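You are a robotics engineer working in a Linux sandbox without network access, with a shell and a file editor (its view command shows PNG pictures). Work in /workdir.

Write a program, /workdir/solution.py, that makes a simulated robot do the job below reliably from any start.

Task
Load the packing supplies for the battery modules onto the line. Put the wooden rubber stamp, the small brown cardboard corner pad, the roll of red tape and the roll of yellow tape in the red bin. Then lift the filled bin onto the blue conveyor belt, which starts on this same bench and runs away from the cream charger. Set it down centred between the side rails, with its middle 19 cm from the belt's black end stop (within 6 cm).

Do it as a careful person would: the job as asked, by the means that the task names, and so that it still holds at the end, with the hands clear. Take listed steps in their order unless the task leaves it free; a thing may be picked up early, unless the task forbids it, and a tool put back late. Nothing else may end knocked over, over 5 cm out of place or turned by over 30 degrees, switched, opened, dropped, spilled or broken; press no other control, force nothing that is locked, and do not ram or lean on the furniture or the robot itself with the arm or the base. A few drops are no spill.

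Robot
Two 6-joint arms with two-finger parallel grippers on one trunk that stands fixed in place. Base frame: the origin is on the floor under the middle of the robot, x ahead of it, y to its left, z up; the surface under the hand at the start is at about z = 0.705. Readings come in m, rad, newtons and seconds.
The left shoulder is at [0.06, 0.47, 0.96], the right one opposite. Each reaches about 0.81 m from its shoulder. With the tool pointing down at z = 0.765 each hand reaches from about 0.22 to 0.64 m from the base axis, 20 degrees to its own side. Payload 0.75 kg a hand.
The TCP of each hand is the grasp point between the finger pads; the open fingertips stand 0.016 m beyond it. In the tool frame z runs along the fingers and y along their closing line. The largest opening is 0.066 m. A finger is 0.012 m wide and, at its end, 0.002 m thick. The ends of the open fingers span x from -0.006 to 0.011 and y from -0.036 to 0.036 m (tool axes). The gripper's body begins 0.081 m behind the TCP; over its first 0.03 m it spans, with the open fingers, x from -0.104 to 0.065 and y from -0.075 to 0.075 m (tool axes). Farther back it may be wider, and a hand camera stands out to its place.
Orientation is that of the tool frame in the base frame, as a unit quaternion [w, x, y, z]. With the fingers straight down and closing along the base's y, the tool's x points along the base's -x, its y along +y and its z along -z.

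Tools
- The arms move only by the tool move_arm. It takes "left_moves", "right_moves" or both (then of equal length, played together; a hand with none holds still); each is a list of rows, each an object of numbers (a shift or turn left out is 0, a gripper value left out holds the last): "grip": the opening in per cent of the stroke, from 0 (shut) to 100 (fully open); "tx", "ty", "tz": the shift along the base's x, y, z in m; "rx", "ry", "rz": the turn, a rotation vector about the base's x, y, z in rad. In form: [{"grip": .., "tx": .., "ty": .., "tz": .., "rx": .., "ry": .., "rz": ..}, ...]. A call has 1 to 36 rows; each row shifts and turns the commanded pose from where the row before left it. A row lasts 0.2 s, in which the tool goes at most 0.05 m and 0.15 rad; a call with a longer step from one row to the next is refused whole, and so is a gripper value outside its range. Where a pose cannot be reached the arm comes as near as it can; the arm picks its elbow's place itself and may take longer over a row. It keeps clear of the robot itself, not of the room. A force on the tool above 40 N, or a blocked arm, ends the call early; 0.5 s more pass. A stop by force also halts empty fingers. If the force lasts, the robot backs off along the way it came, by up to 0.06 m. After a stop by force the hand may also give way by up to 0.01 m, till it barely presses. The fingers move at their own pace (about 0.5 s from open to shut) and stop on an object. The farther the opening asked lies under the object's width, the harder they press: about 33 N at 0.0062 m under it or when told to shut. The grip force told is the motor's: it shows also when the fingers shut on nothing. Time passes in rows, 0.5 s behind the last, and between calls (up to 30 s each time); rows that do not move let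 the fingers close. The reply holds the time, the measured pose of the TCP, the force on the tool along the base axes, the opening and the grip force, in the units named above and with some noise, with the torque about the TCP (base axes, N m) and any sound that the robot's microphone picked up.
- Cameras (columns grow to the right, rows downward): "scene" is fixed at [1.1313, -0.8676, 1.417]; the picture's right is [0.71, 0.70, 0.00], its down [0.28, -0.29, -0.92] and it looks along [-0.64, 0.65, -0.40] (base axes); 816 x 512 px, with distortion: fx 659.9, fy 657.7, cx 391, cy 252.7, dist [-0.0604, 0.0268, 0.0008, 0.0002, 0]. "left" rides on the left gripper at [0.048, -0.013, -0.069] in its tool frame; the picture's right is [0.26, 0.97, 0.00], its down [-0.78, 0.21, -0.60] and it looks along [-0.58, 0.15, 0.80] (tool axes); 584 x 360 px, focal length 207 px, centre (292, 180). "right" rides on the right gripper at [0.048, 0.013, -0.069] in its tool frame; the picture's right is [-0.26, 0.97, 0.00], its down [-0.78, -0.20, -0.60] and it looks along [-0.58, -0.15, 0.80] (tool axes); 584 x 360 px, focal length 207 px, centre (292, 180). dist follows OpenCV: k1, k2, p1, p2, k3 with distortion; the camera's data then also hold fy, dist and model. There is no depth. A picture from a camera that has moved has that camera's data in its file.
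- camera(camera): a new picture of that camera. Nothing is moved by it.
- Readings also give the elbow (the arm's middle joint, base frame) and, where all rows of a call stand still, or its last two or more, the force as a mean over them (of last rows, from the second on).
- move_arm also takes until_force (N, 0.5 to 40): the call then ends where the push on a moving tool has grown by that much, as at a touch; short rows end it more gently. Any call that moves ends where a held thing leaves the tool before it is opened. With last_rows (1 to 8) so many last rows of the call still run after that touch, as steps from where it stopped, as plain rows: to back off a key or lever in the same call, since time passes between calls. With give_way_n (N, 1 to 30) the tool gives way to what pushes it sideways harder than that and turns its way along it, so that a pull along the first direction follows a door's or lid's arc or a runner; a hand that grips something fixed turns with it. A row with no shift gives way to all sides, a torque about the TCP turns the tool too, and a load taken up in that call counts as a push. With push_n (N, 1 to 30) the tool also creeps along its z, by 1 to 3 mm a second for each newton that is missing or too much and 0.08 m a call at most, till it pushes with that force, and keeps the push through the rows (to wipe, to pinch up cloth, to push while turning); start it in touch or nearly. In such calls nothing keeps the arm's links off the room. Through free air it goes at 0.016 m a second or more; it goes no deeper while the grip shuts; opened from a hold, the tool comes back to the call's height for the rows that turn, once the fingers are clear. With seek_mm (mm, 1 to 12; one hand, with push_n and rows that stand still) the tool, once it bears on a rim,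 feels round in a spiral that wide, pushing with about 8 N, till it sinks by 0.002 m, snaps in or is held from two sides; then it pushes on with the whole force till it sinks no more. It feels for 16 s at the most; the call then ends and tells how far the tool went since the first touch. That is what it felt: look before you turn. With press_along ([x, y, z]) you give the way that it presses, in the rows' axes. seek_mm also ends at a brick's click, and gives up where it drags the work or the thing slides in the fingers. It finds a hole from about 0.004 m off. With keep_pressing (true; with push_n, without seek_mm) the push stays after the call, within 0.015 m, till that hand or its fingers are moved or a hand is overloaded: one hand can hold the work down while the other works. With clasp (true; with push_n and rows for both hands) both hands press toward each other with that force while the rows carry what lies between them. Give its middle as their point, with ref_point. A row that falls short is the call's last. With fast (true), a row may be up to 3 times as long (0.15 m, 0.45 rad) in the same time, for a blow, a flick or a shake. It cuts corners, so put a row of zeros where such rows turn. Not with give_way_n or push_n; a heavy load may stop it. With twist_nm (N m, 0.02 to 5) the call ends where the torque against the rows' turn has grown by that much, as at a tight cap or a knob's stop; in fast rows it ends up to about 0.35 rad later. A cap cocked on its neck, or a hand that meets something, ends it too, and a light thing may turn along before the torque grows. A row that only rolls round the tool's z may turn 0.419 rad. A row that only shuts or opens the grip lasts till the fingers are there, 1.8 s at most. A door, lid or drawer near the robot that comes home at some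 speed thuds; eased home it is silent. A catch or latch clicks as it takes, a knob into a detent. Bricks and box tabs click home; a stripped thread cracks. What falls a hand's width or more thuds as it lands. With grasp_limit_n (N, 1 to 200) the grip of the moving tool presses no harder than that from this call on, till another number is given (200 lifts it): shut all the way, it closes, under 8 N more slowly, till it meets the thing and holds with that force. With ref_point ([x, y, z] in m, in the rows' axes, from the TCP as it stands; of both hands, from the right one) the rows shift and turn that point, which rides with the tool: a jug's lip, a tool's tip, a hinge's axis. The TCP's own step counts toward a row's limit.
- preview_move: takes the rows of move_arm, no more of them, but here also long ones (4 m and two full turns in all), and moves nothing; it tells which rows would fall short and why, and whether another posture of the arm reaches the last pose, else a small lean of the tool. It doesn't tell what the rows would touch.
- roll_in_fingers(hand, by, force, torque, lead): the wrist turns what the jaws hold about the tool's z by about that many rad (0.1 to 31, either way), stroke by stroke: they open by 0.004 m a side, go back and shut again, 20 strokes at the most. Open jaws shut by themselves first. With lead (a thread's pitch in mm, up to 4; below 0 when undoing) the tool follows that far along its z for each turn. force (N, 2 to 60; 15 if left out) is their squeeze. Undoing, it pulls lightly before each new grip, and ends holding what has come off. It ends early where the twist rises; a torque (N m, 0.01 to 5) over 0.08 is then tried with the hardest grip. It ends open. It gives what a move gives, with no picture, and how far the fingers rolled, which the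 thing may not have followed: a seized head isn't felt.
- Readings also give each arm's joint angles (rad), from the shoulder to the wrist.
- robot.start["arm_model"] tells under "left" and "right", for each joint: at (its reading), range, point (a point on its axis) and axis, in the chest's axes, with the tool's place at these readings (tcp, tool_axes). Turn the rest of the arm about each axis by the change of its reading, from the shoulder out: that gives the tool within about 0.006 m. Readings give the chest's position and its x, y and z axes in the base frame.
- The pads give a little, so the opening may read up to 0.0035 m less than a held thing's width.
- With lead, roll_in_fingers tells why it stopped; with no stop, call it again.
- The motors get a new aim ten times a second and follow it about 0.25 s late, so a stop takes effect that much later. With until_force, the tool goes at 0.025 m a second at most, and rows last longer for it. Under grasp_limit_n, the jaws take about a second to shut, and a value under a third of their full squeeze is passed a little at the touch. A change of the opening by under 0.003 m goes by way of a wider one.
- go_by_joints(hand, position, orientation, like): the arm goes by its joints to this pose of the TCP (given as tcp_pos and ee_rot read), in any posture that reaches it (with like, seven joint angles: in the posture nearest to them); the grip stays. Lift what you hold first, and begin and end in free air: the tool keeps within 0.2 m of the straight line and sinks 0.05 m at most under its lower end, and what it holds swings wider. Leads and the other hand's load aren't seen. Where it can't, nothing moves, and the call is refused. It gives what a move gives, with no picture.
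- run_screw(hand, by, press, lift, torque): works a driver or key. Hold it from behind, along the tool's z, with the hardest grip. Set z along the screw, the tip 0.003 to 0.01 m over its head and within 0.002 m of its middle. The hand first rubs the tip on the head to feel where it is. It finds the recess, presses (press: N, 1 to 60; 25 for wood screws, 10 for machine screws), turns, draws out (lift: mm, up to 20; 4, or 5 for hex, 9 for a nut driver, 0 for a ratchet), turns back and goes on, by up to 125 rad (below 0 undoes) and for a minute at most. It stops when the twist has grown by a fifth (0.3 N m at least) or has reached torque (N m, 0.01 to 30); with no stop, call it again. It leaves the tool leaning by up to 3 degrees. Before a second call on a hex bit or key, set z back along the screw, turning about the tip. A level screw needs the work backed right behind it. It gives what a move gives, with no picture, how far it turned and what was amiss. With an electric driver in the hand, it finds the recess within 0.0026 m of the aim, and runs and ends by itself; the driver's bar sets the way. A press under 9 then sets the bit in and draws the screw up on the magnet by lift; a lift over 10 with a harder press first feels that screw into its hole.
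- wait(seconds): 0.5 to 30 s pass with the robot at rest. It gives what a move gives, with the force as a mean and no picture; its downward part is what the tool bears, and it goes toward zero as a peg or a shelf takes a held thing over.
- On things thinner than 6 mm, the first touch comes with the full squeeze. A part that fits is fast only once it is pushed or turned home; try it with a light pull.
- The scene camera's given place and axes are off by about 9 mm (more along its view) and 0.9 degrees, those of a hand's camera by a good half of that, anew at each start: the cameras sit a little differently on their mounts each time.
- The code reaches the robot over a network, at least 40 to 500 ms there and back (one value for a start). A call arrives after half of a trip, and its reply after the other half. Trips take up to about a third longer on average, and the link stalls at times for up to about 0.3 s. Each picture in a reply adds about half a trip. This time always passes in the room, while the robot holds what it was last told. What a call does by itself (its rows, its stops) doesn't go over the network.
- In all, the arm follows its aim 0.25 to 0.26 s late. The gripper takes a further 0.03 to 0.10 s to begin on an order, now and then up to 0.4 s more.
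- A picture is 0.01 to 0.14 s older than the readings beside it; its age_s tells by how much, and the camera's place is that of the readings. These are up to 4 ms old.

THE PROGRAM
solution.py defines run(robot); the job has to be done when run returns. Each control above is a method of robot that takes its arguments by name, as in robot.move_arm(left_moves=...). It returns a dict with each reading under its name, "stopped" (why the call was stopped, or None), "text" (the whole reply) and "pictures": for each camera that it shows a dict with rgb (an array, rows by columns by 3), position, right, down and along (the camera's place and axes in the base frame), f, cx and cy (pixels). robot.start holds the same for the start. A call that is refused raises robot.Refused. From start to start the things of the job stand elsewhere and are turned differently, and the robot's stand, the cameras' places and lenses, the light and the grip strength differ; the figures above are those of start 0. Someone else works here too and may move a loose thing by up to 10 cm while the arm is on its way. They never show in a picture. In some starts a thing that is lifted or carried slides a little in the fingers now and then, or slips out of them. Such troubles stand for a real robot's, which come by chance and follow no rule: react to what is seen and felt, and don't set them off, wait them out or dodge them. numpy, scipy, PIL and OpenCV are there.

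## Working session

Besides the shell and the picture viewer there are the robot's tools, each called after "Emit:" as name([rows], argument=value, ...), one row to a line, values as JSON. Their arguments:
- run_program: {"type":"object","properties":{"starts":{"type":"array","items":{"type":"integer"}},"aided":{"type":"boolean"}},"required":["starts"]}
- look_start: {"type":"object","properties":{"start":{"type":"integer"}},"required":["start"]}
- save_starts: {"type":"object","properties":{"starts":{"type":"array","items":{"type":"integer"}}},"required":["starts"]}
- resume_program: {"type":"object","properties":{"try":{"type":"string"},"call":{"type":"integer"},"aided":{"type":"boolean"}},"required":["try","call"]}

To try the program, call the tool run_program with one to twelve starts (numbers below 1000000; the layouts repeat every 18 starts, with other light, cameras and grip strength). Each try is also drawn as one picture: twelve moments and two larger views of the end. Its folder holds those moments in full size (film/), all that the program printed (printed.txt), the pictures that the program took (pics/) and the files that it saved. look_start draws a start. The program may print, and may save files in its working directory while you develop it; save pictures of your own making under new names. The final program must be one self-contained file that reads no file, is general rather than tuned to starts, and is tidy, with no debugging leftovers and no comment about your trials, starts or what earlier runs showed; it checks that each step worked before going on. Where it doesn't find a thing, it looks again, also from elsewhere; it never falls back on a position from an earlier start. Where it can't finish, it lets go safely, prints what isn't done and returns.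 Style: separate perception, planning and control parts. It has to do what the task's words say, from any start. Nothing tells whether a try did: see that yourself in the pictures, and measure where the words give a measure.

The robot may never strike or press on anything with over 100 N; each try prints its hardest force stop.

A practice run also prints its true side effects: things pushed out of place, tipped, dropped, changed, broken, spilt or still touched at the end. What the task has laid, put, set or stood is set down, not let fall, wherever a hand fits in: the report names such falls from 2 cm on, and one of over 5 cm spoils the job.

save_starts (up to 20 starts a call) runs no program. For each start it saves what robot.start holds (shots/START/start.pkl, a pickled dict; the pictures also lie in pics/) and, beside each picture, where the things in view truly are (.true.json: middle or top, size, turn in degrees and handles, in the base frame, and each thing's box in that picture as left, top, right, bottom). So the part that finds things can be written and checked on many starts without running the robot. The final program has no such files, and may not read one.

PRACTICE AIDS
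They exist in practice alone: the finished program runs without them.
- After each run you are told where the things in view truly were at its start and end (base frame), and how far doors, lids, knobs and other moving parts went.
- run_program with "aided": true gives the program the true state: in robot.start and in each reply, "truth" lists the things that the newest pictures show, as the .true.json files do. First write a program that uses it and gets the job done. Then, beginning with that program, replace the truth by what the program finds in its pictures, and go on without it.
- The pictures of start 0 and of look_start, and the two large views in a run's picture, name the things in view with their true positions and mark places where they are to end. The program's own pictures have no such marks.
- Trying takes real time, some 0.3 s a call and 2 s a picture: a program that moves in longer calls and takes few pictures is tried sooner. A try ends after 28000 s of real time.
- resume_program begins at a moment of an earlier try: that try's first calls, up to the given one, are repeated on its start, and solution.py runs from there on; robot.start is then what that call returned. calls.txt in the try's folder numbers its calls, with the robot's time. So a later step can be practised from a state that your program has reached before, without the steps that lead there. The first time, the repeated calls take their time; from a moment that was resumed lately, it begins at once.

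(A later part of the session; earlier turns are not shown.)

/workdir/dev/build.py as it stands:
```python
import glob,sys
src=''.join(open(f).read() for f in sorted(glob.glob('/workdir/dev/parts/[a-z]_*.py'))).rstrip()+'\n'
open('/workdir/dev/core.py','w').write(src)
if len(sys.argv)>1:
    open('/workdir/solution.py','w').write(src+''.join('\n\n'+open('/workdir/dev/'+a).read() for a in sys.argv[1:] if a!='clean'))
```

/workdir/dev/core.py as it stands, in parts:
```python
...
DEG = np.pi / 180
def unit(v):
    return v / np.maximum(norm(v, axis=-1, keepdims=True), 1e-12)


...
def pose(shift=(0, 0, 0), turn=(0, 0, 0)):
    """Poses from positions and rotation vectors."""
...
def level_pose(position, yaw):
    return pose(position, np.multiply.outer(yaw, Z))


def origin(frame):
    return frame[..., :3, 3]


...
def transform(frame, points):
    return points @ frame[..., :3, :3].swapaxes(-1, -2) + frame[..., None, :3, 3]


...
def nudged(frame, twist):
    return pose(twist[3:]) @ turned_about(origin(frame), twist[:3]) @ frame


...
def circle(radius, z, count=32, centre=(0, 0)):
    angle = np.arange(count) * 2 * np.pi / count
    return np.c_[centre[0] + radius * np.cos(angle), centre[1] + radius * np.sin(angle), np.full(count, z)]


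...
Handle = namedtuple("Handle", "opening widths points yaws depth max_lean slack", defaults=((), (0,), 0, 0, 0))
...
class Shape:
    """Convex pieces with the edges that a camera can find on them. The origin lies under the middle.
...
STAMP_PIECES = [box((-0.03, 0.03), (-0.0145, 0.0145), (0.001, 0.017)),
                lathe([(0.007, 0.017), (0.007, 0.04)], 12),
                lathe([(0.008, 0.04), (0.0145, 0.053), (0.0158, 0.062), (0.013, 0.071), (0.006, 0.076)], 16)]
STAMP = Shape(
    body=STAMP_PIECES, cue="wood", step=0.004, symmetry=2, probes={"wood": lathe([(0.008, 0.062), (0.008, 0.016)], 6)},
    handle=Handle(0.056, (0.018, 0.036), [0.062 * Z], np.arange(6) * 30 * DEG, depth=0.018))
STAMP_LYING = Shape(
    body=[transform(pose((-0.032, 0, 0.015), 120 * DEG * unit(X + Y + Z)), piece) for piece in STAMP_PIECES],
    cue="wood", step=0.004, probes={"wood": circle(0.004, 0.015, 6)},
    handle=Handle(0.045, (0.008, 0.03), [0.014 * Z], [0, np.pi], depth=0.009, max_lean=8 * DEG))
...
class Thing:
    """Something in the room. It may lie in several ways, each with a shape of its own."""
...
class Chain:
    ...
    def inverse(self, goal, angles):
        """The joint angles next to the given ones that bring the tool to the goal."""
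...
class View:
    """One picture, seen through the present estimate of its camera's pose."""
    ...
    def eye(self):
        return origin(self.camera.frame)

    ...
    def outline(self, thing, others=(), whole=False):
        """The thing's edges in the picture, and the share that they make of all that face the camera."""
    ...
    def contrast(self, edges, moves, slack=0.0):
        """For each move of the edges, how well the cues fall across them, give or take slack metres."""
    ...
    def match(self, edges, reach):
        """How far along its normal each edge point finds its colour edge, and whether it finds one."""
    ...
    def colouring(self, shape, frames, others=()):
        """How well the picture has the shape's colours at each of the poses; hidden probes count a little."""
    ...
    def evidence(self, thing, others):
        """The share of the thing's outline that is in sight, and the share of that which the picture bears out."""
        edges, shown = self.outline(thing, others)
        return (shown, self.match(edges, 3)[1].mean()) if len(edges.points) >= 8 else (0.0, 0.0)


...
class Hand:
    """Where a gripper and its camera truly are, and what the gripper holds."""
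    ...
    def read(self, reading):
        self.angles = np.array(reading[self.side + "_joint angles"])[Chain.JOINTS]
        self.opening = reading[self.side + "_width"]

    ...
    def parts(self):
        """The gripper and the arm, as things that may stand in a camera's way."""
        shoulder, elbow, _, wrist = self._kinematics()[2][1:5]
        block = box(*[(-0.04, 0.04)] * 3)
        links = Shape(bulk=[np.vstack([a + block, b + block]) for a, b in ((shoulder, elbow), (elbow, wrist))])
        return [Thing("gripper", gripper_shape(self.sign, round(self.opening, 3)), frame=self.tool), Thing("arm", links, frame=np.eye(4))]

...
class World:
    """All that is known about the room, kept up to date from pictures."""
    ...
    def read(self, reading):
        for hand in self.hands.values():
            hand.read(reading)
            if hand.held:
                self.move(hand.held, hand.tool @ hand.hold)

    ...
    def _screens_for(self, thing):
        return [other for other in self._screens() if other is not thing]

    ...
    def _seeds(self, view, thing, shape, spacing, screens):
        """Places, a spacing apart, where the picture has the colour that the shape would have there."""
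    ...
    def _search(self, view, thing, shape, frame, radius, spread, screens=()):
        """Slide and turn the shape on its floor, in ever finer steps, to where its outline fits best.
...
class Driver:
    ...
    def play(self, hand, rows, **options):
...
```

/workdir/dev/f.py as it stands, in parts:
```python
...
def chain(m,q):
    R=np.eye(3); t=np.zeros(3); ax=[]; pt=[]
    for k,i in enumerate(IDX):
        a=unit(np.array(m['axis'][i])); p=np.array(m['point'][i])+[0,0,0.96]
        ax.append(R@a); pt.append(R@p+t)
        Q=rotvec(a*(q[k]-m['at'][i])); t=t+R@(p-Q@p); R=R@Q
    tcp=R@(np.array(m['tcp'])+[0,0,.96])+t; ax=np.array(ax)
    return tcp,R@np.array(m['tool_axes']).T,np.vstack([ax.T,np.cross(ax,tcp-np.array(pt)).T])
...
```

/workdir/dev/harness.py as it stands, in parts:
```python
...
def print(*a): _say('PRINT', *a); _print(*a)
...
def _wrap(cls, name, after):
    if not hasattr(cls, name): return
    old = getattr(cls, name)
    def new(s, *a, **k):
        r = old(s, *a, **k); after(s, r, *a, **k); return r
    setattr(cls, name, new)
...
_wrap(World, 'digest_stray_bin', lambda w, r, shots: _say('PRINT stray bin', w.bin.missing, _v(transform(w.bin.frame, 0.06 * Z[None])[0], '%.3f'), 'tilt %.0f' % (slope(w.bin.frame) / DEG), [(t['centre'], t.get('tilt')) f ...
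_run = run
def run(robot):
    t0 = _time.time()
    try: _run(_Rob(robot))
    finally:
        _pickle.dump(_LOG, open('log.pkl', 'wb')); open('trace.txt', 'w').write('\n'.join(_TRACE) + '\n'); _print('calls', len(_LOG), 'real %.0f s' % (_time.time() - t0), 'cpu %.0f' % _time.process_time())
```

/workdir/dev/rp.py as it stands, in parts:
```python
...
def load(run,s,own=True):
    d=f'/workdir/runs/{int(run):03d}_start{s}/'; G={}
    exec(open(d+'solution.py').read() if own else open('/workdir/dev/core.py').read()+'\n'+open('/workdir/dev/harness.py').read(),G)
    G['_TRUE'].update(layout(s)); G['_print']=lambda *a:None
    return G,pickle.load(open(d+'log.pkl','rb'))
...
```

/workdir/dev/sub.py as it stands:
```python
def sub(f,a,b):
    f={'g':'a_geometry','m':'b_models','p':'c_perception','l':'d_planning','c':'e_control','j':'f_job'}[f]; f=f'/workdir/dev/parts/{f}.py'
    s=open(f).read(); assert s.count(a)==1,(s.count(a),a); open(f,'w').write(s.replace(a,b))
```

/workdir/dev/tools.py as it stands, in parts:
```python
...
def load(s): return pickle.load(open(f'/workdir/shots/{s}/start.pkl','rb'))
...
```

View /workdir/dev/z.png

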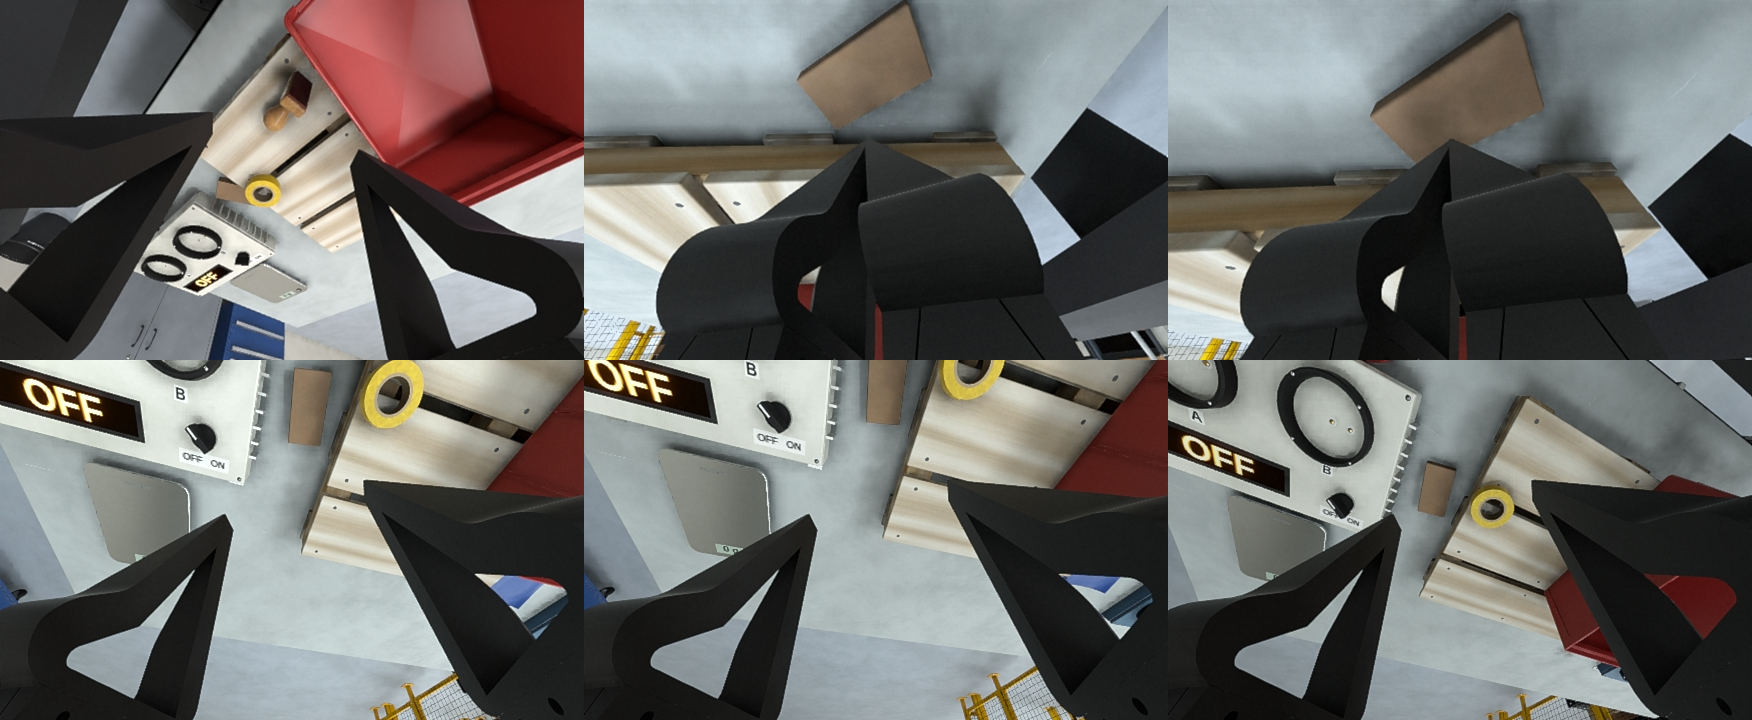

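```bash
cd /workdir/dev; export OMP_NUM_THREADS=1; cat > t16.py <<'E'
from tools import *
import glob
def series(d):
    log=pickle.load(open(d+'/log.pkl','rb')); st=log[0][2]; out=[]
    H={s:Hand(s,st) for s in('left','right')}; cmd={s:H[s].tool for s in H}; qc={s:H[s].angles for s in H}
    for i,(n,k,r) in enumerate(log):
        if n!='move_arm': continue
        if r['stopped'] or 'push_n' in k: break
        for s in H:
            rows=k.get(s+'_moves')
            if not rows or not any('tx' in m for m in rows): continue
            q0,c0=H[s].angles,qc[s]
            for m in rows:
                cmd[s]=nudged(cmd[s],np.array([m.get(a,0) for a in('rx','ry','rz','tx','ty','tz')])); qc[s]=H[s].chain.inverse(cmd[s],qc[s])
            H[s].read(r); T=H[s].tool
            out.append(dict(i=i,s=s,n=len(rows),dc=qc[s]-c0,dq=H[s].angles-q0,lag=H[s].angles-qc[s],lever=norm((origin(T)-H[s].chain.shoulder)[:2]),z=T[2,3],w=H[s].opening))
    return out
if __name__=='__main__':
    np.set_printoptions(precision=0,linewidth=200)
    for o in series('../runs/012_start16'):
        if 193<=o['i']<=212: print(o['i'],o['s'],o['n'],'dc',o['dc']*1e3,'dq',o['dq']*1e3,'lag',o['lag']*1e3,'%.2f'%o['lever'])
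    for o in series('../runs/011_start4'):
        if o['n']<=2 and o['i']<150: print(o['i'],o['s'],o['n'],'dc',o['dc']*1e3,'dq',o['dq']*1e3,'lag',o['lag']*1e3,'%.2f'%o['lever'])
E
python t16.py
```

```text
193 left 32 dc [ 892.  891. -792.    5. -266. -161.] dq [ 896.  857. -766.   11. -274. -152.] lag [ -6. -27.  23.  18.  -0.  -7.] 0.58
196 left 7 dc [   1.   56.   79.  -11. -125.   27.] dq [   0.   56.   80.   -4. -127.   18.] lag [ -7. -27.  24.  25.  -2. -16.] 0.58
198 left 2 dc [-10.  18.  19.  15. -32. -70.] dq [ -4.  23.  18.   9. -30. -67.] lag [ -1. -21.  23.  19.  -0. -13.] 0.57
199 left 1 dc [ -1. -47.   2.   1.  -1.  13.] dq [ 0. -2.  5.  0. -1. 12.] lag [ -0.  24.  26.  18.  -0. -14.] 0.57
200 left 1 dc [ -1.  -3. -24.   1.   9. -17.] dq [  0.  -7. -11.   4.   1. -12.] lag [ 0. 20. 40. 21. -9. -9.] 0.58
201 left 1 dc [-1. 47. 23. -8.  2. 13.] dq [ -1.   0.  28. -11.  -1.  12.] lag [  0. -27.  45.  17. -11. -10.] 0.57
202 left 3 dc [  0.  40. -32.  14. -54. -17.] dq [  0.  38. -33.  12. -41. -12.] lag [ -0. -29.  43.  16.   2.  -5.] 0.58
203 left 6 dc [  -0. -116.  -33.   -6.  117.    9.] dq [ -2. -63. -45.   0. 112.   4.] lag [ -2.  25.  31.  21.  -3. -10.] 0.58
204 left 4 dc [  8. -55.  -2.  -4.  92.   1.] dq [  3. -55. -16.  -5.  91.   1.] lag [ -7.  25.  17.  20.  -4. -10.] 0.57
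207 left 7 dc [   2.  111.   56.   -0. -140.   10.] dq [   2.   66.   60.    0. -136.    6.] lag [ -7. -20.  21.  20.  -0. -14.] 0.57
209 left 2 dc [ -9.  18.  11.  10. -23. -29.] dq [ -3.  10.  22.  12. -25. -28.] lag [ -1. -28.  31.  23.  -2. -13.] 0.57
210 left 1 dc [ -1.   9. -31. -12.  12.  16.] dq [  0.  11. -17. -10.   6.  10.] lag [  0. -26.  45.  25.  -9. -19.] 0.57
211 left 3 dc [ -1.  33.  37.   8. -58. -11.] dq [ -2.  33.  24.   7. -56.  -8.] lag [ -1. -26.  33.  24.  -6. -15.] 0.57
212 left 1 dc [  7. -43. -23.  -9.  14.  13.] dq [  0.   2. -10.  -9.   7.  13.] lag [ -8.  19.  46.  24. -13. -15.] 0.57
22 left 2 dc [  0.  11.  27. -11. -35.   0.] dq [  2.  14.  19.  -8. -28.  -2.] lag [  3. -12.   4. -11.   5.   7.] 0.54
23 left 1 dc [ -7. -43.  10.  -3.  -8.   2.] dq [-2.  1.  4. -6. -4.  4.] lag [  8.  32.  -3. -14.   9.   9.] 0.54
36 left 1 dc [ -0.  14. -22.  -2.  10.   2.] dq [ 0. 16. -4. -2.  0.  2.] lag [ -8. -11.  30.   8.  -9. -12.] 0.44
38 left 2 dc [ 16. -43.  45. -42. -51.  31.] dq [ 17.   2.  23. -45. -39.  31.] lag [ -6.  34.   8.   5.   3. -12.] 0.44
39 left 1 dc [ -7. -13.   2.   9.  -3.  -0.] dq [  0. -16.   5.   2.  -7.   5.] lag [ 1. 31. 11. -2. -1. -7.] 0.44
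41 left 1 dc [  7.  15. -25.  -9.  11.  15.] dq [ 0.  9. -5.  2.  0.  0.] lag [ -8. -20.  36.  12. -13. -19.] 0.44
51 left 2 dc [  0.   7.  19.  -9. -25.   4.] dq [  0.   2.  26.  -6. -28.   1.] lag [  2.  -9.   0. -19.  15.   5.] 0.55
53 left 1 dc [ -7. -42.   5. -13.  -4. -10.] dq [ -3.   2.   5. -14.  -5.  -5.] lag [  8.  37.  -2. -17.  17.  12.] 0.55
71 right 2 dc [  3.  35. -38. -22. -19.  15.] dq [  4.  38. -26. -21. -16.  19.] lag [-10. -22.  26.  36.   2. -37.] 0.45
72 right 1 dc [ -6. -36.  30.  -1.  -6. -12.] dq [  0.   0.  12. -12.  -8.   0.] lag [ -4.  14.   8.  26.  -0. -25.] 0.45
73 right 1 dc [ -1.  -3. -23.  18.  12.  -5.] dq [ -2.  -2.  -2.  17.   3. -10.] lag [ -5.  15.  29.  25. -10. -30.] 0.45
75 right 1 dc [ -7.   7.  -0.  14.  -1. -20.] dq [ -5.   6.  -1.  19.  -6. -18.] lag [ -6. -26.  31.  27.  -6. -28.] 0.45
82 right 2 dc [  6.  30.   8.  -3. -45.   5.] dq [  2.  24.   7.  -7. -45.  11.] lag [-11. -20.  -1.  31.  22. -33.] 0.50
83 right 1 dc [ -6.   6.   2.  11.  -1. -17.] dq [ 0.  0.  0.  2. -2.  0.] lag [ -4. -26.  -4.  21.  22. -16.] 0.51
93 left 2 dc [ -6.  23.   5.   5. -27.  11.] dq [ -5.  27.   4.   7. -19.   2.] lag [ -4. -15.  15.  21.  11. -29.] 0.59
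94 left 1 dc [ -1. -47.   5.  -8. -10.  -0.] dq [ -2.   0.   2.   0. -12.   5.] lag [ -6.  32.  13.  29.   9. -24.] 0.59
95 left 1 dc [  7.  -4.   1.  -1.  12. -15.] dq [  2.  -7.   3.  -4.   0. -10.] lag [-10.  29.  15.  26.  -2. -19.] 0.59
97 left 1 dc [ -8.   4.   1.   2.  -2. -14.] dq [ -4.   1.   8.   3. -11.  -7.] lag [ -4. -21.  22.  21.  -3. -17.] 0.59
104 left 1 dc [ -7. -41. -24.  -2.  11.  -1.] dq [ -4.   0. -10.   0.   5.   0.] lag [ -9.  23.  28.  32.   2. -32.] 0.55
106 left 1 dc [ -0.   8. -29.   0.  17.   4.] dq [ 2.  3. -9. -2.  4.  4.] lag [-12. -30.  40.  30. -11. -37.] 0.55
116 right 2 dc [  6.  38. -23.   6. -46.  -3.] dq [  1.  38.  -9.  10. -45.  -9.] lag [-15. -24.  14.  30.  28. -40.] 0.31
117 right 1 dc [ 0.  2. 25. -7. -2. 12.] dq [ 0.  0. 12.  2. -7.  0.] lag [-16. -26.   1.  39.  23. -52.] 0.30
118 right 1 dc [ -0.  -0. -25.  -3.  14.   2.] dq [ 0.  2. -8. -2.  5.  9.] lag [-16. -23.  18.  40.  14. -46.] 0.31
127 right 1 dc [  7.   8. -22. -11.   0.   2.] dq [  2.   7. -14.  -9.   5.   3.] lag [ -8. -29.  30.  15.  -3. -13.] 0.52
137 left 2 dc [ -0.  15.  15.   2. -33. -26.] dq [ -2.  17.   9.  -2. -24. -21.] lag [ -5. -21.  27.  16.  -2. -16.] 0.58
138 left 1 dc [  7. -44.   7.   4.  -9.  12.] dq [  3.   0.  10.   7. -16.  13.] lag [ -9.  23.  29.  19.  -9. -16.] 0.58
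139 left 1 dc [ -7.  -2. -24.  -8.  17. -19.] dq [ -3.  -3. -12.  -1.  19. -20.] lag [ -5.  22.  41.  25.  -6. -17.] 0.58
140 left 1 dc [  7.  44.  25.  -1. -18.  20.] dq [  2.   1.   9.  -4. -16.   9.] lag [-10. -21.  25.  22.  -4. -27.] 0.58
149 left 1 dc [-10.   9. -24.   9.  22. -13.] dq [ -3.  10.  -7.   4.  16. -10.] lag [ 11. -15.  27. -21.   0.  15.] 0.46
```

```bash
cd /workdir/dev; export OMP_NUM_THREADS=1; python - <<'E'
s=open('harness.py').read()
s=s.replace("_run = run\n","""_SNAP = {}
def _state(w): return dict(things={t.name: (t.forms.index(t.shape), t.frame, t.missing) for t in w.things}, scene=w.scene.frame, cov=w.estimator.covariance.astype('f4'), hands={s: (h.bias.angles, h.drift.angles, h.mount, h.white, h.hold, h.held and h.held.name, h.angles, h.opening) for s, h in w.hands.items()})
_wrap(World, 'digest', lambda w, r, *a: _SNAP.__setitem__(len(_LOG) - 1, _state(w)))
_run = run
""").replace("_pickle.dump(_LOG, open('log.pkl', 'wb'));","_pickle.dump(_LOG, open('log.pkl', 'wb')); _pickle.dump(_SNAP, open('snap.pkl', 'wb'));")
open('harness.py','w').write(s)
open('tools.py','a').write('''
def restore(log,st):
    w=World(log[0][2])
    for t in w.things: k,t.frame,t.missing=st['things'][t.name]; t.shape=t.forms[k]
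    w.scene.frame=st['scene']; w.estimator.covariance=st['cov'].astype(float)
    for s,h in w.hands.items():
        h.bias.angles,h.drift.angles,h.mount,h.white,h.hold,held,h.angles,h.opening=st['hands'][s]; h.angles_at_look=h.angles
        h.held=next((t for t in w.things if t.name==held),None)
    w._robot=[p for h in w.hands.values() for p in h.parts()]
    return w
def run_data(name):
    d='/workdir/runs/'+name; return pickle.load(open(d+'/log.pkl','rb')),pickle.load(open(d+'/snap.pkl','rb'))
def shot(w,log,i):
    c=log[i][1]['camera']; return log[i][2]['pictures'][c],(w.scene if c=='scene' else w.hands[c])
''')
open('mksnap.py','w').write('''import rp,pickle,sys
src=[l for l in open('harness.py') if l.startswith('def _state')][0]; exec(src)
for a in sys.argv[1:]:
    run,s,last=map(int,a.split(':')); S={}
    hook=lambda G,w,pic,cam:S.__setitem__(len(G['_LOG'])-1,_state(w))
    rp.play(run,s,{i:hook for i in range(last+1)})
    pickle.dump(S,open(f'/workdir/runs/{run:03d}_start{s}/snap.pkl','wb')); print(a,len(S),flush=True)
''')
E
rm -rf ../runs/00[1-9]_*/pics; df -h /workdir | tail -1; time python mksnap.py 13:22:260 13:18:225 11:10:60
```

```text
/dev/vda        252G  4.3G   77G   6% /
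13:22:260 71
13:18:225 63
11:10:60 14
real	7m36.570s
user	7m24.774s
sys	0m8.098s
```

```bash
cd /workdir/dev; export OMP_NUM_THREADS=1; python - <<'E'
from sub import sub
sub('m','''STAMP_LYING = Shape(
    body=[transform(pose((-0.032, 0, 0.015), 120 * DEG * unit(X + Y + Z)), piece) for piece in STAMP_PIECES],
    cue="wood", step=0.004, probes={"wood": circle(0.004, 0.015, 6)},
    handle=Handle(0.045, (0.008, 0.03), [0.014 * Z], [0, np.pi], depth=0.009, max_lean=8 * DEG))
''','''

def toppled_stamp(turn):
    """The stamp at rest after it has fallen over by the turn. It is gripped by its neck."""
    pieces = [transform(pose(turn=turn), piece - 0.03 * Z) for piece in STAMP_PIECES]
    neck = -np.vstack(pieces)[:, 2].min() * Z
    return Shape(body=[piece + neck for piece in pieces], cue="wood", step=0.004, probes={"wood": circle(0.004, neck[2], 6)},
                 handle=Handle(0.045, (0.008, 0.034), [neck], [0, np.pi], depth=0.009, max_lean=8 * DEG))


STAMP_FORMS = STAMP, toppled_stamp(120 * DEG * unit(X + Y + Z)), toppled_stamp(108 * DEG * Y)
''')
sub('p','Thing("rubber stamp", STAMP, STAMP_LYING)','Thing("rubber stamp", *STAMP_FORMS)')
E
python build.py; cat > t17.py <<'E'
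from tools import *
def cands(w,view,thing,shape):
    screens=w._screens_for(thing); out=[]
    for seed in w._seeds(view,thing,shape,0.028,screens):
        score,trial=w._search(view,thing,shape,level_pose(seed,0),0.028,np.pi/shape.symmetry)
        if score>0.15:
            shown,agreed=view.evidence(trial,screens); e=view.outline(trial,screens)[0]
            con=view.contrast(e,np.eye(4)[None])[0]; col=view.colouring(shape,trial.frame,screens); sc=con*np.sqrt(shown*col)
            if sc>0.22 and col>0.42 and agreed>0.65 and shown*agreed>shape.proof:
                off,ok=view.match(e,3)
                out.append((sc,'sc %.2f con %.2f col %.2f shown %.2f agr %.2f rms %.1f dist %.2f'%(sc,con,col,shown,agreed,np.sqrt((off[ok]**2).mean()),norm(origin(trial.frame)-view.eye)),origin(trial.frame)))
    return sorted(out,key=lambda o:-o[0])
if __name__=='__main__':
  for name,lo,hi,step in(('013_start22',79,260,3),('013_start18',60,130,3)):
    log,S=run_data(name)
    for i in [i for i in S if lo<=i<=hi][::step]:
        w=restore(log,S[i]); pic,cam=shot(w,log,i); v=View(pic,cam); t=w.supplies[0]; t.frame=None; t.missing=True
        true=np.array([0.369,0.001] if '22' in name else [0.327,0.117])
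        for k,sh in enumerate(t.forms):
            c=cands(w,v,t,sh)
            for good in(True,False):
                for o in [o for o in c if (norm(o[2][:2]-true)<0.04)==good][:1]: print(name[-2:],i,log[i][1]['camera'][0],'form',k,'TRUE ' if good else 'false',o[1],o[2],flush=True)
E
time python t17.py
```

```text
22 79 s form 1 TRUE  sc 0.61 con 0.65 col 0.87 shown 1.00 agr 0.73 rms 1.1 dist 1.01 [0.361 0.012 0.77 ]
22 79 s form 1 false sc 0.55 con 0.60 col 0.85 shown 1.00 agr 0.71 rms 1.4 dist 1.04 [0.334 0.038 0.77 ]
22 79 s form 2 TRUE  sc 0.92 con 0.99 col 0.87 shown 1.00 agr 1.00 rms 0.9 dist 1.00 [0.371 0.013 0.77 ]
22 107 s form 1 TRUE  sc 0.59 con 0.63 col 0.85 shown 1.00 agr 0.72 rms 1.1 dist 1.01 [0.359 0.016 0.77 ]
22 107 s form 1 false sc 0.50 con 0.55 col 0.89 shown 0.91 agr 0.68 rms 1.3 dist 1.04 [0.335 0.041 0.77 ]
22 107 s form 2 TRUE  sc 0.93 con 0.98 col 0.90 shown 1.00 agr 1.00 rms 0.8 dist 1.01 [0.367 0.016 0.77 ]
22 115 s form 1 TRUE  sc 0.59 con 0.64 col 0.87 shown 1.00 agr 0.72 rms 1.1 dist 1.01 [0.36  0.015 0.77 ]
22 115 s form 1 false sc 0.49 con 0.57 col 0.77 shown 0.94 agr 0.70 rms 1.4 dist 1.04 [0.334 0.039 0.77 ]
22 115 s form 2 TRUE  sc 0.93 con 0.99 col 0.89 shown 1.00 agr 1.00 rms 0.9 dist 1.00 [0.371 0.015 0.77 ]
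22 115 s form 2 false sc 0.40 con 0.58 col 0.48 shown 0.95 agr 0.83 rms 1.6 dist 0.97 [ 0.375 -0.075  0.77 ]
22 127 s form 1 TRUE  sc 0.59 con 0.64 col 0.86 shown 1.00 agr 0.70 rms 1.0 dist 1.01 [0.359 0.015 0.77 ]
22 127 s form 1 false sc 0.42 con 0.56 col 0.62 shown 0.91 agr 0.71 rms 1.4 dist 1.04 [0.333 0.039 0.77 ]
22 127 s form 2 TRUE  sc 0.93 con 0.98 col 0.90 shown 1.00 agr 1.00 rms 1.0 dist 1.01 [0.367 0.016 0.77 ]
22 127 s form 2 false sc 0.41 con 0.61 col 0.48 shown 0.94 agr 0.83 rms 1.6 dist 0.97 [ 0.373 -0.075  0.77 ]
22 169 l form 2 TRUE  sc 0.68 con 0.77 col 0.80 shown 1.00 agr 0.98 rms 1.1 dist 0.32 [0.372 0.013 0.77 ]
22 212 l form 2 TRUE  sc 0.66 con 0.77 col 0.73 shown 1.00 agr 1.00 rms 1.6 dist 0.19 [0.371 0.013 0.77 ]
22 221 l form 2 TRUE  sc 0.64 con 0.74 col 0.75 shown 1.00 agr 0.97 rms 1.2 dist 0.31 [0.371 0.013 0.77 ]
18 62 s form 0 false sc 0.33 con 0.46 col 0.53 shown 1.00 agr 0.67 rms 1.5 dist 1.01 [ 0.529 -0.268  0.756]
18 93 s form 0 false sc 0.33 con 0.43 col 0.57 shown 1.00 agr 0.65 rms 1.4 dist 1.01 [ 0.528 -0.27   0.756]
real	0m58.311s
user	0m57.731s
sys	0m0.179s
```

```bash
cd /workdir/dev; ls; wc -l parts/*; ls ../runs | tail -30
```

```text
a.py
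b.py
brief.py
build.py
c.py
col.py
core.py
d.py
drops.py
e.py
exp1.py
f.py
fing.py
g.py
h.py
harness.py
i.py
lay.py
m0.png
m1.png
m2.png
mksnap.py
o1.txt
o2.txt
parts
parts_v1
parts_v2
poses.pkl
replay.py
rp.py
st16.pkl
sub.py
summ.py
t1.py
t10.py
t11.py
t12.py
t13.py
t14.py
t15.py
t16.py
t17.py
t2.py
t3.py
t4.py
t5.py
t6.py
t7.py
t8.py
t9.py
tab.py
tools.py
util.py
v1_first_full.py
vis.py
z.png
z.py
z2.png
  126 parts/a_geometry.py
  246 parts/b_models.py
  607 parts/c_perception.py
  334 parts/d_planning.py
   96 parts/e_control.py
  297 parts/f_job.py
 1706 total
006_start7
006_start8
007_start0
007_start5
008_start1
008_start11
008_start2
008_start3
008_start8
008_start9
009_start2
010_start15
010_start2
010_start9
011_start10
011_start12
011_start13
011_start14
011_start16
011_start17
011_start4
011_start6
011_start7
012_start16
013_start18
013_start19
013_start21
013_start22
013_start23
013_start24
```

```bash
cd /workdir/dev; cat parts/a_geometry* parts/b_models*
```

```text
"""Load the packing supplies into the red bin, then set the bin on the conveyor.

The file has six parts: geometry, models, perception, planning, control and the job itself.
Poses are 4 x 4 matrices in the base frame, twists are a rotation vector followed by a shift,
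lengths are in metres and angles in radians.
"""
from collections import namedtuple
from contextlib import suppress
from functools import lru_cache

import cv2
import numpy as np
from numpy.linalg import inv, norm
from scipy.ndimage import map_coordinates
from scipy.spatial import ConvexHull
from scipy.spatial.transform import Rotation

# ======================================================================================
# Geometry
# ======================================================================================

X, Y, Z = np.eye(3)
DEG = np.pi / 180


def unit(v):
    return v / np.maximum(norm(v, axis=-1, keepdims=True), 1e-12)


def dot(a, b):
    return (a * b).sum(-1)


def wrap(angle):
    return (angle + np.pi) % (2 * np.pi) - np.pi


def combinations(*values):
    """Every combination of the given values, one to a row."""
    return np.stack(np.meshgrid(*values, indexing="ij"), -1).reshape(-1, len(values)).astype(float)


def steps(radius, step):
    """Evenly spaced values from -radius to radius, zero among them."""
    count = int(radius / step + 1e-6)
    return np.arange(-count, count + 1) * step


def pose(shift=(0, 0, 0), turn=(0, 0, 0)):
    """Poses from positions and rotation vectors."""
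    shift, turn = np.broadcast_arrays(np.asarray(shift, float), np.asarray(turn, float))
    out = np.tile(np.eye(4), shift.shape[:-1] + (1, 1))
    out[..., :3, :3] = Rotation.from_rotvec(turn.reshape(-1, 3).copy()).as_matrix().reshape(turn.shape + (3,))
    out[..., :3, 3] = shift
    return out


def level_pose(position, yaw):
    return pose(position, np.multiply.outer(yaw, Z))


def origin(frame):
    return frame[..., :3, 3]


def heading(frame):
    return np.arctan2(frame[..., 1, 0], frame[..., 0, 0])


def slope(frame):
    return np.arccos(np.clip(frame[..., 2, 2], -1, 1))


def transform(frame, points):
    return points @ frame[..., :3, :3].swapaxes(-1, -2) + frame[..., None, :3, 3]


def raised(frame, height):
    return pose(np.multiply.outer(height, Z)) @ frame


def turned_about(point, turn):
    return pose(point, turn) @ pose(-np.asarray(point))


def nudged(frame, twist):
    return pose(twist[3:]) @ turned_about(origin(frame), twist[:3]) @ frame


def twist_between(a, b):
    return np.r_[Rotation.from_matrix(b[:3, :3] @ a[:3, :3].T).as_rotvec(), origin(b) - origin(a)]


def mismatch(a, b, lever=0.06):
    """How far apart two poses are; a turn counts as the way that it makes at the lever's end."""
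    return norm(twist_between(a, b) * np.repeat((lever, 1), 3))


def circle(radius, z, count=32, centre=(0, 0)):
    angle = np.arange(count) * 2 * np.pi / count
    return np.c_[centre[0] + radius * np.cos(angle), centre[1] + radius * np.sin(angle), np.full(count, z)]


def lathe(profile, count=32, centre=(0, 0)):
    return np.vstack([circle(radius, z, count, centre) for radius, z in profile])


def rectangle(xs, ys, z):
    return np.array([(xs[0], ys[0], z), (xs[1], ys[0], z), (xs[1], ys[1], z), (xs[0], ys[1], z)], float)


box = combinations


def along(a, b, step):
    """Points spread over the line from a to b."""
    count = max(1, round(norm(b - a) / step))
    return a + np.outer((np.arange(count) + 0.5) / count, b - a)


def footprint_distance(corners, xy):
    """How far the points xy lie outside the outline of the corners, seen from above."""
    lines = ConvexHull(corners[:, :2]).equations
    return (xy[..., :2] @ lines[:, :2].T + lines[:, 2]).max(-1)


# ======================================================================================
# Models of the things and of the robot
# ======================================================================================

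BENCH_Z = 0.705
WORK_AREA = (0.2, 0.85), (-0.62, 0.68)
FULL_OPENING = 0.066
FINGER_REACH = 0.016
PAD_MIDDLE_X = 0.0033
WRIST_LENGTH, ARM_LENGTH = 0.2, 0.606
ROBOT_BASE = box((-0.2, 0.165), (-0.7, 0.7), (0, 0.83))
FINGERS_DOWN = np.diag([-1.0, 1.0, -1.0, 1.0])

Mark = namedtuple("Mark", "start end face outward cue")
Mark.__doc__ = "A straight colour edge on a face; its cue falls in the outward direction."

Handle = namedtuple("Handle", "opening widths points yaws depth max_lean slack", defaults=((), (0,), 0, 0, 0))
Handle.__doc__ = """How a thing is gripped: the opening to come with, the range of widths that tell a hold, points and tool yaws in the
thing's frame, how far behind the fingertips it is held, how far the hand may lean, and how far it may stand off to one side."""


def border(corners, cue, sign=1):
    """Marks round a level polygon; the cue is high inside it, or outside for a negative sign."""
    return [Mark(a, b, Z, sign * np.cross(b - a, Z), cue) for a, b in zip(corners, np.roll(corners, -1, 0))]


class Shape:
    """Convex pieces with the edges that a camera can find on them. The origin lies under the middle.

    The pieces of `body` show against their background by `cue`; those of `bulk` only hide and obstruct.
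    `probes` are points that show a cue at any yaw that the thing may have; `symmetry` counts the yaws at which it looks alike;
    `proof` is the share of the outline that a picture must show for the shape to count as found.
    """

    def __init__(self, body=(), bulk=(), cue=None, marks=(), step=0.005, probes=None, symmetry=1, handle=None, proof=0.55):
        self.pieces = [*body, *bulk]
        self.cue, self.probes, self.symmetry, self.handle, self.proof = cue, probes, symmetry, handle, proof
        hulls = [ConvexHull(piece) for piece in self.pieces]
        self.planes = [np.unique(hull.equations.round(7), axis=0) for hull in hulls]
        self.body_count = len(body)
        # Each row of creases and marks holds a point, the tangent there and two more directions.
        self.creases = np.array([row for hull in hulls[:len(body)] for row in self._creases(hull, step)]).reshape(-1, 4, 3)
        dots = [(point, mark) for mark in marks for point in along(np.array(mark.start), np.array(mark.end), step)]
        self.marks = np.array([(p, unit(np.subtract(m.end, m.start)), m.face, m.outward) for p, m in dots]).reshape(-1, 4, 3)
        self.mark_cues = np.array([mark.cue for _, mark in dots], str)
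        self.radius = norm(np.vstack([self.creases[:, 0], self.marks[:, 0], X * 0])[:, :2], axis=1).max()
        self.height = max((piece[:, 2].max() for piece in self.pieces), default=0.0)
        self.is_flat = self.height < 0.025
        points = np.vstack([np.empty((0, 3)), *body, self.creases[:, 0]])
        self.skin = points[np.unique(np.floor(points / 0.012), axis=0, return_index=True)[1]]

    @staticmethod
    def _creases(hull, step):
        normals = hull.equations[:, :3]
        for face, (triangle, neighbours) in enumerate(zip(hull.simplices, hull.neighbors)):
            for corner, other in enumerate(neighbours):
                if other > face and normals[face] @ normals[other] < 0.9999:
                    a, b = hull.points[np.delete(triangle, corner)]
                    yield from ((point, unit(b - a), normals[face], normals[other]) for point in along(a, b, step))


PALLET_HALF, PALLET_HEIGHT = 0.2, 0.066
# The long sides of the outer boards are as bright as their tops, so those edges count only from above or behind.
PALLET_BOARDS = (-0.2, -0.0767), (-0.0617, 0.0617), (0.0767, 0.2)
PALLET = Shape(
    bulk=[box((-PALLET_HALF, PALLET_HALF), (-PALLET_HALF, PALLET_HALF), (0, PALLET_HEIGHT))], step=0.012, proof=0.35,
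    probes={"pine": box((-0.18, -0.1, 0, 0.1, 0.18), (-0.18, -0.09, 0, 0.09, 0.18), [PALLET_HEIGHT])},
    marks=[mark._replace(face=0.3 * Z - unit(mark.outward)) if abs(mark.start[0] + mark.end[0]) == 2 * PALLET_HALF else mark
           for xs in PALLET_BOARDS for mark in border(rectangle(xs, (-PALLET_HALF, PALLET_HALF), PALLET_HEIGHT), "board")])

# The conveyor's origin lies under the place where the middle of the bin is to stand.
BELT_HEIGHT, END_STOP_Y, RAIL_X = 0.055, -0.19, 0.118
CONVEYOR = Shape(
    bulk=[box((-0.155, 0.155), (-0.2, 0.6), (0, BELT_HEIGHT)),
          box((-RAIL_X, RAIL_X), (END_STOP_Y - 0.02, END_STOP_Y), (0.07, 0.08)),
          box((-RAIL_X - 0.005, -RAIL_X), (-0.215, 0.6), (0, 0.118)),
          box((RAIL_X, RAIL_X + 0.005), (-0.215, 0.6), (0, 0.075)),
          box((-0.165, -RAIL_X), (-0.145, -0.105), (0, 0.16)),
          box((RAIL_X, 0.14), (-0.14, -0.11), (0, 0.16))],
    marks=[Mark((-0.11, -0.17, BELT_HEIGHT), (-0.11, 0.0, BELT_HEIGHT), X, -X, "blue"),
           Mark((-RAIL_X, -0.17, 0.118), (-RAIL_X, 0.0, 0.118), -X, -X, "blue"),
           Mark((0.11, -0.17, BELT_HEIGHT), (0.11, 0.0, BELT_HEIGHT), -X, X, "blue"),
           Mark((RAIL_X, -0.17, 0.075), (RAIL_X, 0.0, 0.075), X, X, "blue"),
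           Mark((-0.1, -0.193, BELT_HEIGHT), (0.1, -0.193, BELT_HEIGHT), Y, -Y, "blue"),
           Mark((-0.1, END_STOP_Y, 0.08), (0.1, END_STOP_Y, 0.08), -Y, -Y, "blue")],
    cue="blue", step=0.008, proof=0.65,
    probes={"blue": box((-0.05, 0, 0.05), (-0.13, -0.08, 0), [BELT_HEIGHT]), "dark": box(steps(0.08, 0.02), [-0.2], [0.08])})

# The bench ends this far along x from the charger's middle.
BENCH_EDGE_X = -0.29
CHARGER = Shape(
    body=[lathe([(0.053, 0.05), (0.053, 0.068)], centre=(-0.052, y)) for y in (-0.08, 0.08)], cue="dark", step=0.01,
    bulk=[box((-0.125, 0.12), (-0.17, 0.17), (0, 0.05)), box((-0.09, 0.09), (0.17, 0.176), (0, 0.045)),
          lathe([(0.019, 0.05), (0.019, 0.079)], 12, (0.055, 0.105))],
    marks=border(rectangle((0.04, 0.09), (-0.152, 0.03), 0.051), "dark"),
    probes={"dark": circle(0.049, 0.062, 12, (-0.052, 0.08))})

# The bin is low at its front. Its other walls carry a lip, so they are wider at the top.
BIN_X, BIN_Y, BIN_HEIGHT, BIN_FRONT, BIN_FLOOR = 0.078, 0.133, 0.12, 0.063, 0.004
BIN_WALL_X, BIN_GRIP_DEPTH, BIN_SAG = 0.0795, 0.035, 5 * DEG
BIN_SIDE = np.vstack([rectangle((BIN_X, 0.083), (-0.137, 0.137), 0), rectangle((BIN_X, 0.085), (-0.137, 0.139), BIN_HEIGHT)])
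BIN = Shape(
    body=[BIN_SIDE, BIN_SIDE * (-1, 1, 1),
          np.vstack([rectangle((-0.083, 0.083), (BIN_Y, 0.137), 0), rectangle((-0.085, 0.085), (BIN_Y, 0.139), BIN_HEIGHT)]),
          box((-0.083, 0.083), (-0.137, -BIN_Y), (0, BIN_FRONT)),
          box((-0.083, 0.083), (-0.137, 0.137), (0, BIN_FLOOR))],
    cue="red", step=0.008, probes={"red": lathe([(0.07, 0.01), (0.04, 0.05)], 8)}, handle=Handle(0.05, (0.0012, 0.012)))

PAD = Shape(
    body=[box((-0.045, 0.045), (-0.025, 0.025), (0, 0.018))], cue="card", step=0.004, symmetry=2,
    probes={"card": lathe([(0.018, 0.018), (0.008, 0.018)], 6)},
    handle=Handle(0.063, (0.042, 0.057), np.outer(steps(0.03, 0.015), X) + 0.012 * Z, depth=0.005, max_lean=8 * DEG, slack=0.003))
PAD_ON_EDGE = Shape(
    body=[box((-0.045, 0.045), (-0.009, 0.009), (0, 0.05))], cue="card", step=0.004, symmetry=2,
    probes={"card": circle(0.005, 0.04, 6)}, handle=Handle(0.045, (0.012, 0.024), [0.04 * Z], depth=0.01, max_lean=8 * DEG))

STAMP_PIECES = [box((-0.03, 0.03), (-0.0145, 0.0145), (0.001, 0.017)),
                lathe([(0.007, 0.017), (0.007, 0.04)], 12),
                lathe([(0.008, 0.04), (0.0145, 0.053), (0.0158, 0.062), (0.013, 0.071), (0.006, 0.076)], 16)]
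STAMP = Shape(
    body=STAMP_PIECES, cue="wood", step=0.004, symmetry=2, probes={"wood": lathe([(0.008, 0.062), (0.008, 0.016)], 6)},
    handle=Handle(0.056, (0.018, 0.036), [0.062 * Z], np.arange(6) * 30 * DEG, depth=0.018))


def toppled_stamp(turn):
    """The stamp at rest after it has fallen over by the turn. It is gripped by its neck."""
    pieces = [transform(pose(turn=turn), piece - 0.03 * Z) for piece in STAMP_PIECES]
    neck = -np.vstack(pieces)[:, 2].min() * Z
    return Shape(body=[piece + neck for piece in pieces], cue="wood", step=0.004, probes={"wood": circle(0.004, neck[2], 6)},
                 handle=Handle(0.045, (0.008, 0.034), [neck], [0, np.pi], depth=0.009, max_lean=8 * DEG))


STAMP_FORMS = STAMP, toppled_stamp(120 * DEG * unit(X + Y + Z)), toppled_stamp(108 * DEG * Y)


def tape_shapes(colour):
    """A roll lying flat, which is pinched by its wall with one finger in the core, and a roll on edge."""
    roll, ring = lathe([(0.031, 0), (0.031, 0.019)]), circle(0.025, 0.019, 12)
    upright = pose((0, 0.0095, 0.031), 90 * DEG * X)
    flat = Shape(
        body=[roll], cue=colour, step=0.006, symmetry=24, marks=border(circle(0.019, 0.019), colour, -1), probes={colour: ring},
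        handle=Handle(0.036, (0.007, 0.022), np.outer((-0.0245, 0.0245), Y) + 0.011 * Z, depth=0.006, max_lean=16 * DEG))
    on_edge = Shape(
        body=[transform(upright, roll)], cue=colour, step=0.006, symmetry=2, probes={colour: circle(0.004, 0.057, 6)},
        handle=Handle(0.045, (0.012, 0.024), [0.055 * Z], depth=0.01, max_lean=8 * DEG))
    return flat, on_edge


@lru_cache(None)
def gripper_shape(sign, opening):
    """The gripper in its tool frame; sign is 1 for the left hand and -1 for the right one."""
    tip = np.vstack([rectangle((-0.0015, 0.0085), (0, 0.0025), FINGER_REACH), rectangle((-0.022, 0.021), (0.005, 0.026), -0.04)])
    root = np.vstack([rectangle((-0.022, 0.024), (0.004, 0.026), -0.035), rectangle((-0.026, 0.028), (0.002, 0.03), -0.081)])
    fingers = [(piece + opening / 2 * Y) * (1, side, 1) for piece in (tip, root) for side in (-1, 1)]
    rail = box((-0.018, 0.022), (-0.074, 0.074), (-0.105, -0.081))
    wrist = box((-0.03, 0.03), (-0.03, 0.03), (-WRIST_LENGTH - 0.03, -0.105))
    bracket = np.array([(x, y, z) for x, z in ((-0.058, -0.113), (-0.096, -0.097), (-0.106, -0.12), (-0.068, -0.138))
                        for y in (-0.023, 0.023)])
    camera = box((0.044, 0.065), (-0.003 * sign, -0.023 * sign), (-0.09, -0.068))
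    shape = Shape(body=[*fingers, rail, wrist, bracket, camera], step=0.012)
    backs = [along(finger[corner], finger[corner + 4], 0.004) for finger in fingers[:2] for corner in (2, 3)]
    shape.skin = np.vstack([shape.skin, *backs])
    return shape


def fingertip_shape():
    """The edges of the open fingers that the hand's own camera sees against the room."""
    marks = []
    for side in (-1, 1):
        near, far, outer, near_root, outer_root = (np.array([
            (-0.0014, 0, FINGER_REACH), (0.0081, 0, FINGER_REACH), (0.0081, 0.0024, FINGER_REACH),
            (-0.022, 0.0058, -0.04), (0.0145, 0.0158, -0.015)]) + FULL_OPENING / 2 * Y) * (1, side, 1)
        marks += [Mark(near, near_root, -side * Y, -X, "dark"), Mark(outer, outer_root, X, side * Y, "dark"),
                  Mark(near, far, -side * Y, Z, "dark")]
    return Shape(marks=marks, step=0.002)


class Thing:
    """Something in the room. It may lie in several ways, each with a shape of its own."""

    def __init__(self, name, *forms, frame=None, loose=True):
        self.name, self.forms, self.shape, self.frame, self.loose = name, forms, forms[0], frame, loose
        self.missing = frame is None
        self.seen = self.wedged = False
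        self.refuted = []

    def refute(self):
        """Note that a close look did not find the thing where it was thought to be."""
        self.missing = True
        self.refuted.append(origin(self.frame))

    def is_ruled_out_at(self, frame):
        return sum(norm(origin(frame) - place) < 0.015 for place in self.refuted) >= 2

    def nudge(self, twist):
        if self.frame is not None:
            self.frame = nudged(self.frame, twist)

    def pieces(self):
        return [transform(self.frame, piece) for piece in self.shape.pieces]

    def depth(self, eye, rays, body_only=False):
        """How far each ray goes from the eye till it meets the thing; pieces round the eye are left out."""
        eye, rays = (eye - origin(self.frame)) @ self.frame[:3, :3], rays @ self.frame[:3, :3]
        depth = np.full(len(rays), np.inf)
        for planes in self.shape.planes[:self.shape.body_count if body_only else None]:
            height, rate = planes[:, :3] @ eye + planes[:, 3], rays @ planes[:, :3].T
            if height.max() > 0:
                crossing = -height / np.where(abs(rate) < 1e-9, 1e-9, rate)
                enter, leave = np.where(rate < 0, crossing, 0).max(1), np.where(rate >= 0, crossing, np.inf).min(1)
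                depth = np.where(enter < leave, np.minimum(depth, enter), depth)
        return depth


class Chain:
    """The kinematics of one arm, by its six moving joints."""
    JOINTS = [0, 1, 3, 4, 5, 6]

    def __init__(self, model, chest):
        self.rest = np.array(model["at"])[self.JOINTS]
        self.axes = unit(np.array(model["axis"])[self.JOINTS])
        self.points = np.array(model["point"])[self.JOINTS] + chest
        self.tool = pose(np.add(model["tcp"], chest), Rotation.from_matrix(np.transpose(model["tool_axes"])).as_rotvec())
        self.shoulder = self.points[1]

    def forward(self, angles):
        """The tool's pose, its Jacobian and the places of the joints."""
        frame, axes, points = np.eye(4), [], []
        for axis, point, link in zip(self.axes, self.points, turned_about(self.points, self.axes * (angles - self.rest)[:, None])):
            axes.append(frame[:3, :3] @ axis)
            points.append(frame[:3, :3] @ point + origin(frame))
            frame = frame @ link
        tool = frame @ self.tool
        return tool, np.hstack([axes, np.cross(axes, origin(tool) - points)]).T, np.array(points)

    def inverse(self, goal, angles):
        """The joint angles next to the given ones that bring the tool to the goal."""
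        for _ in range(30):
            tool, jacobian, _ = self.forward(angles)
            change = np.linalg.solve(jacobian.T @ jacobian + 1e-6 * np.eye(6), jacobian.T @ twist_between(tool, goal))
            angles = angles + change / max(1.0, abs(change).max() / 0.3)
            if abs(change).max() < 1e-3:
                break
        return angles
```

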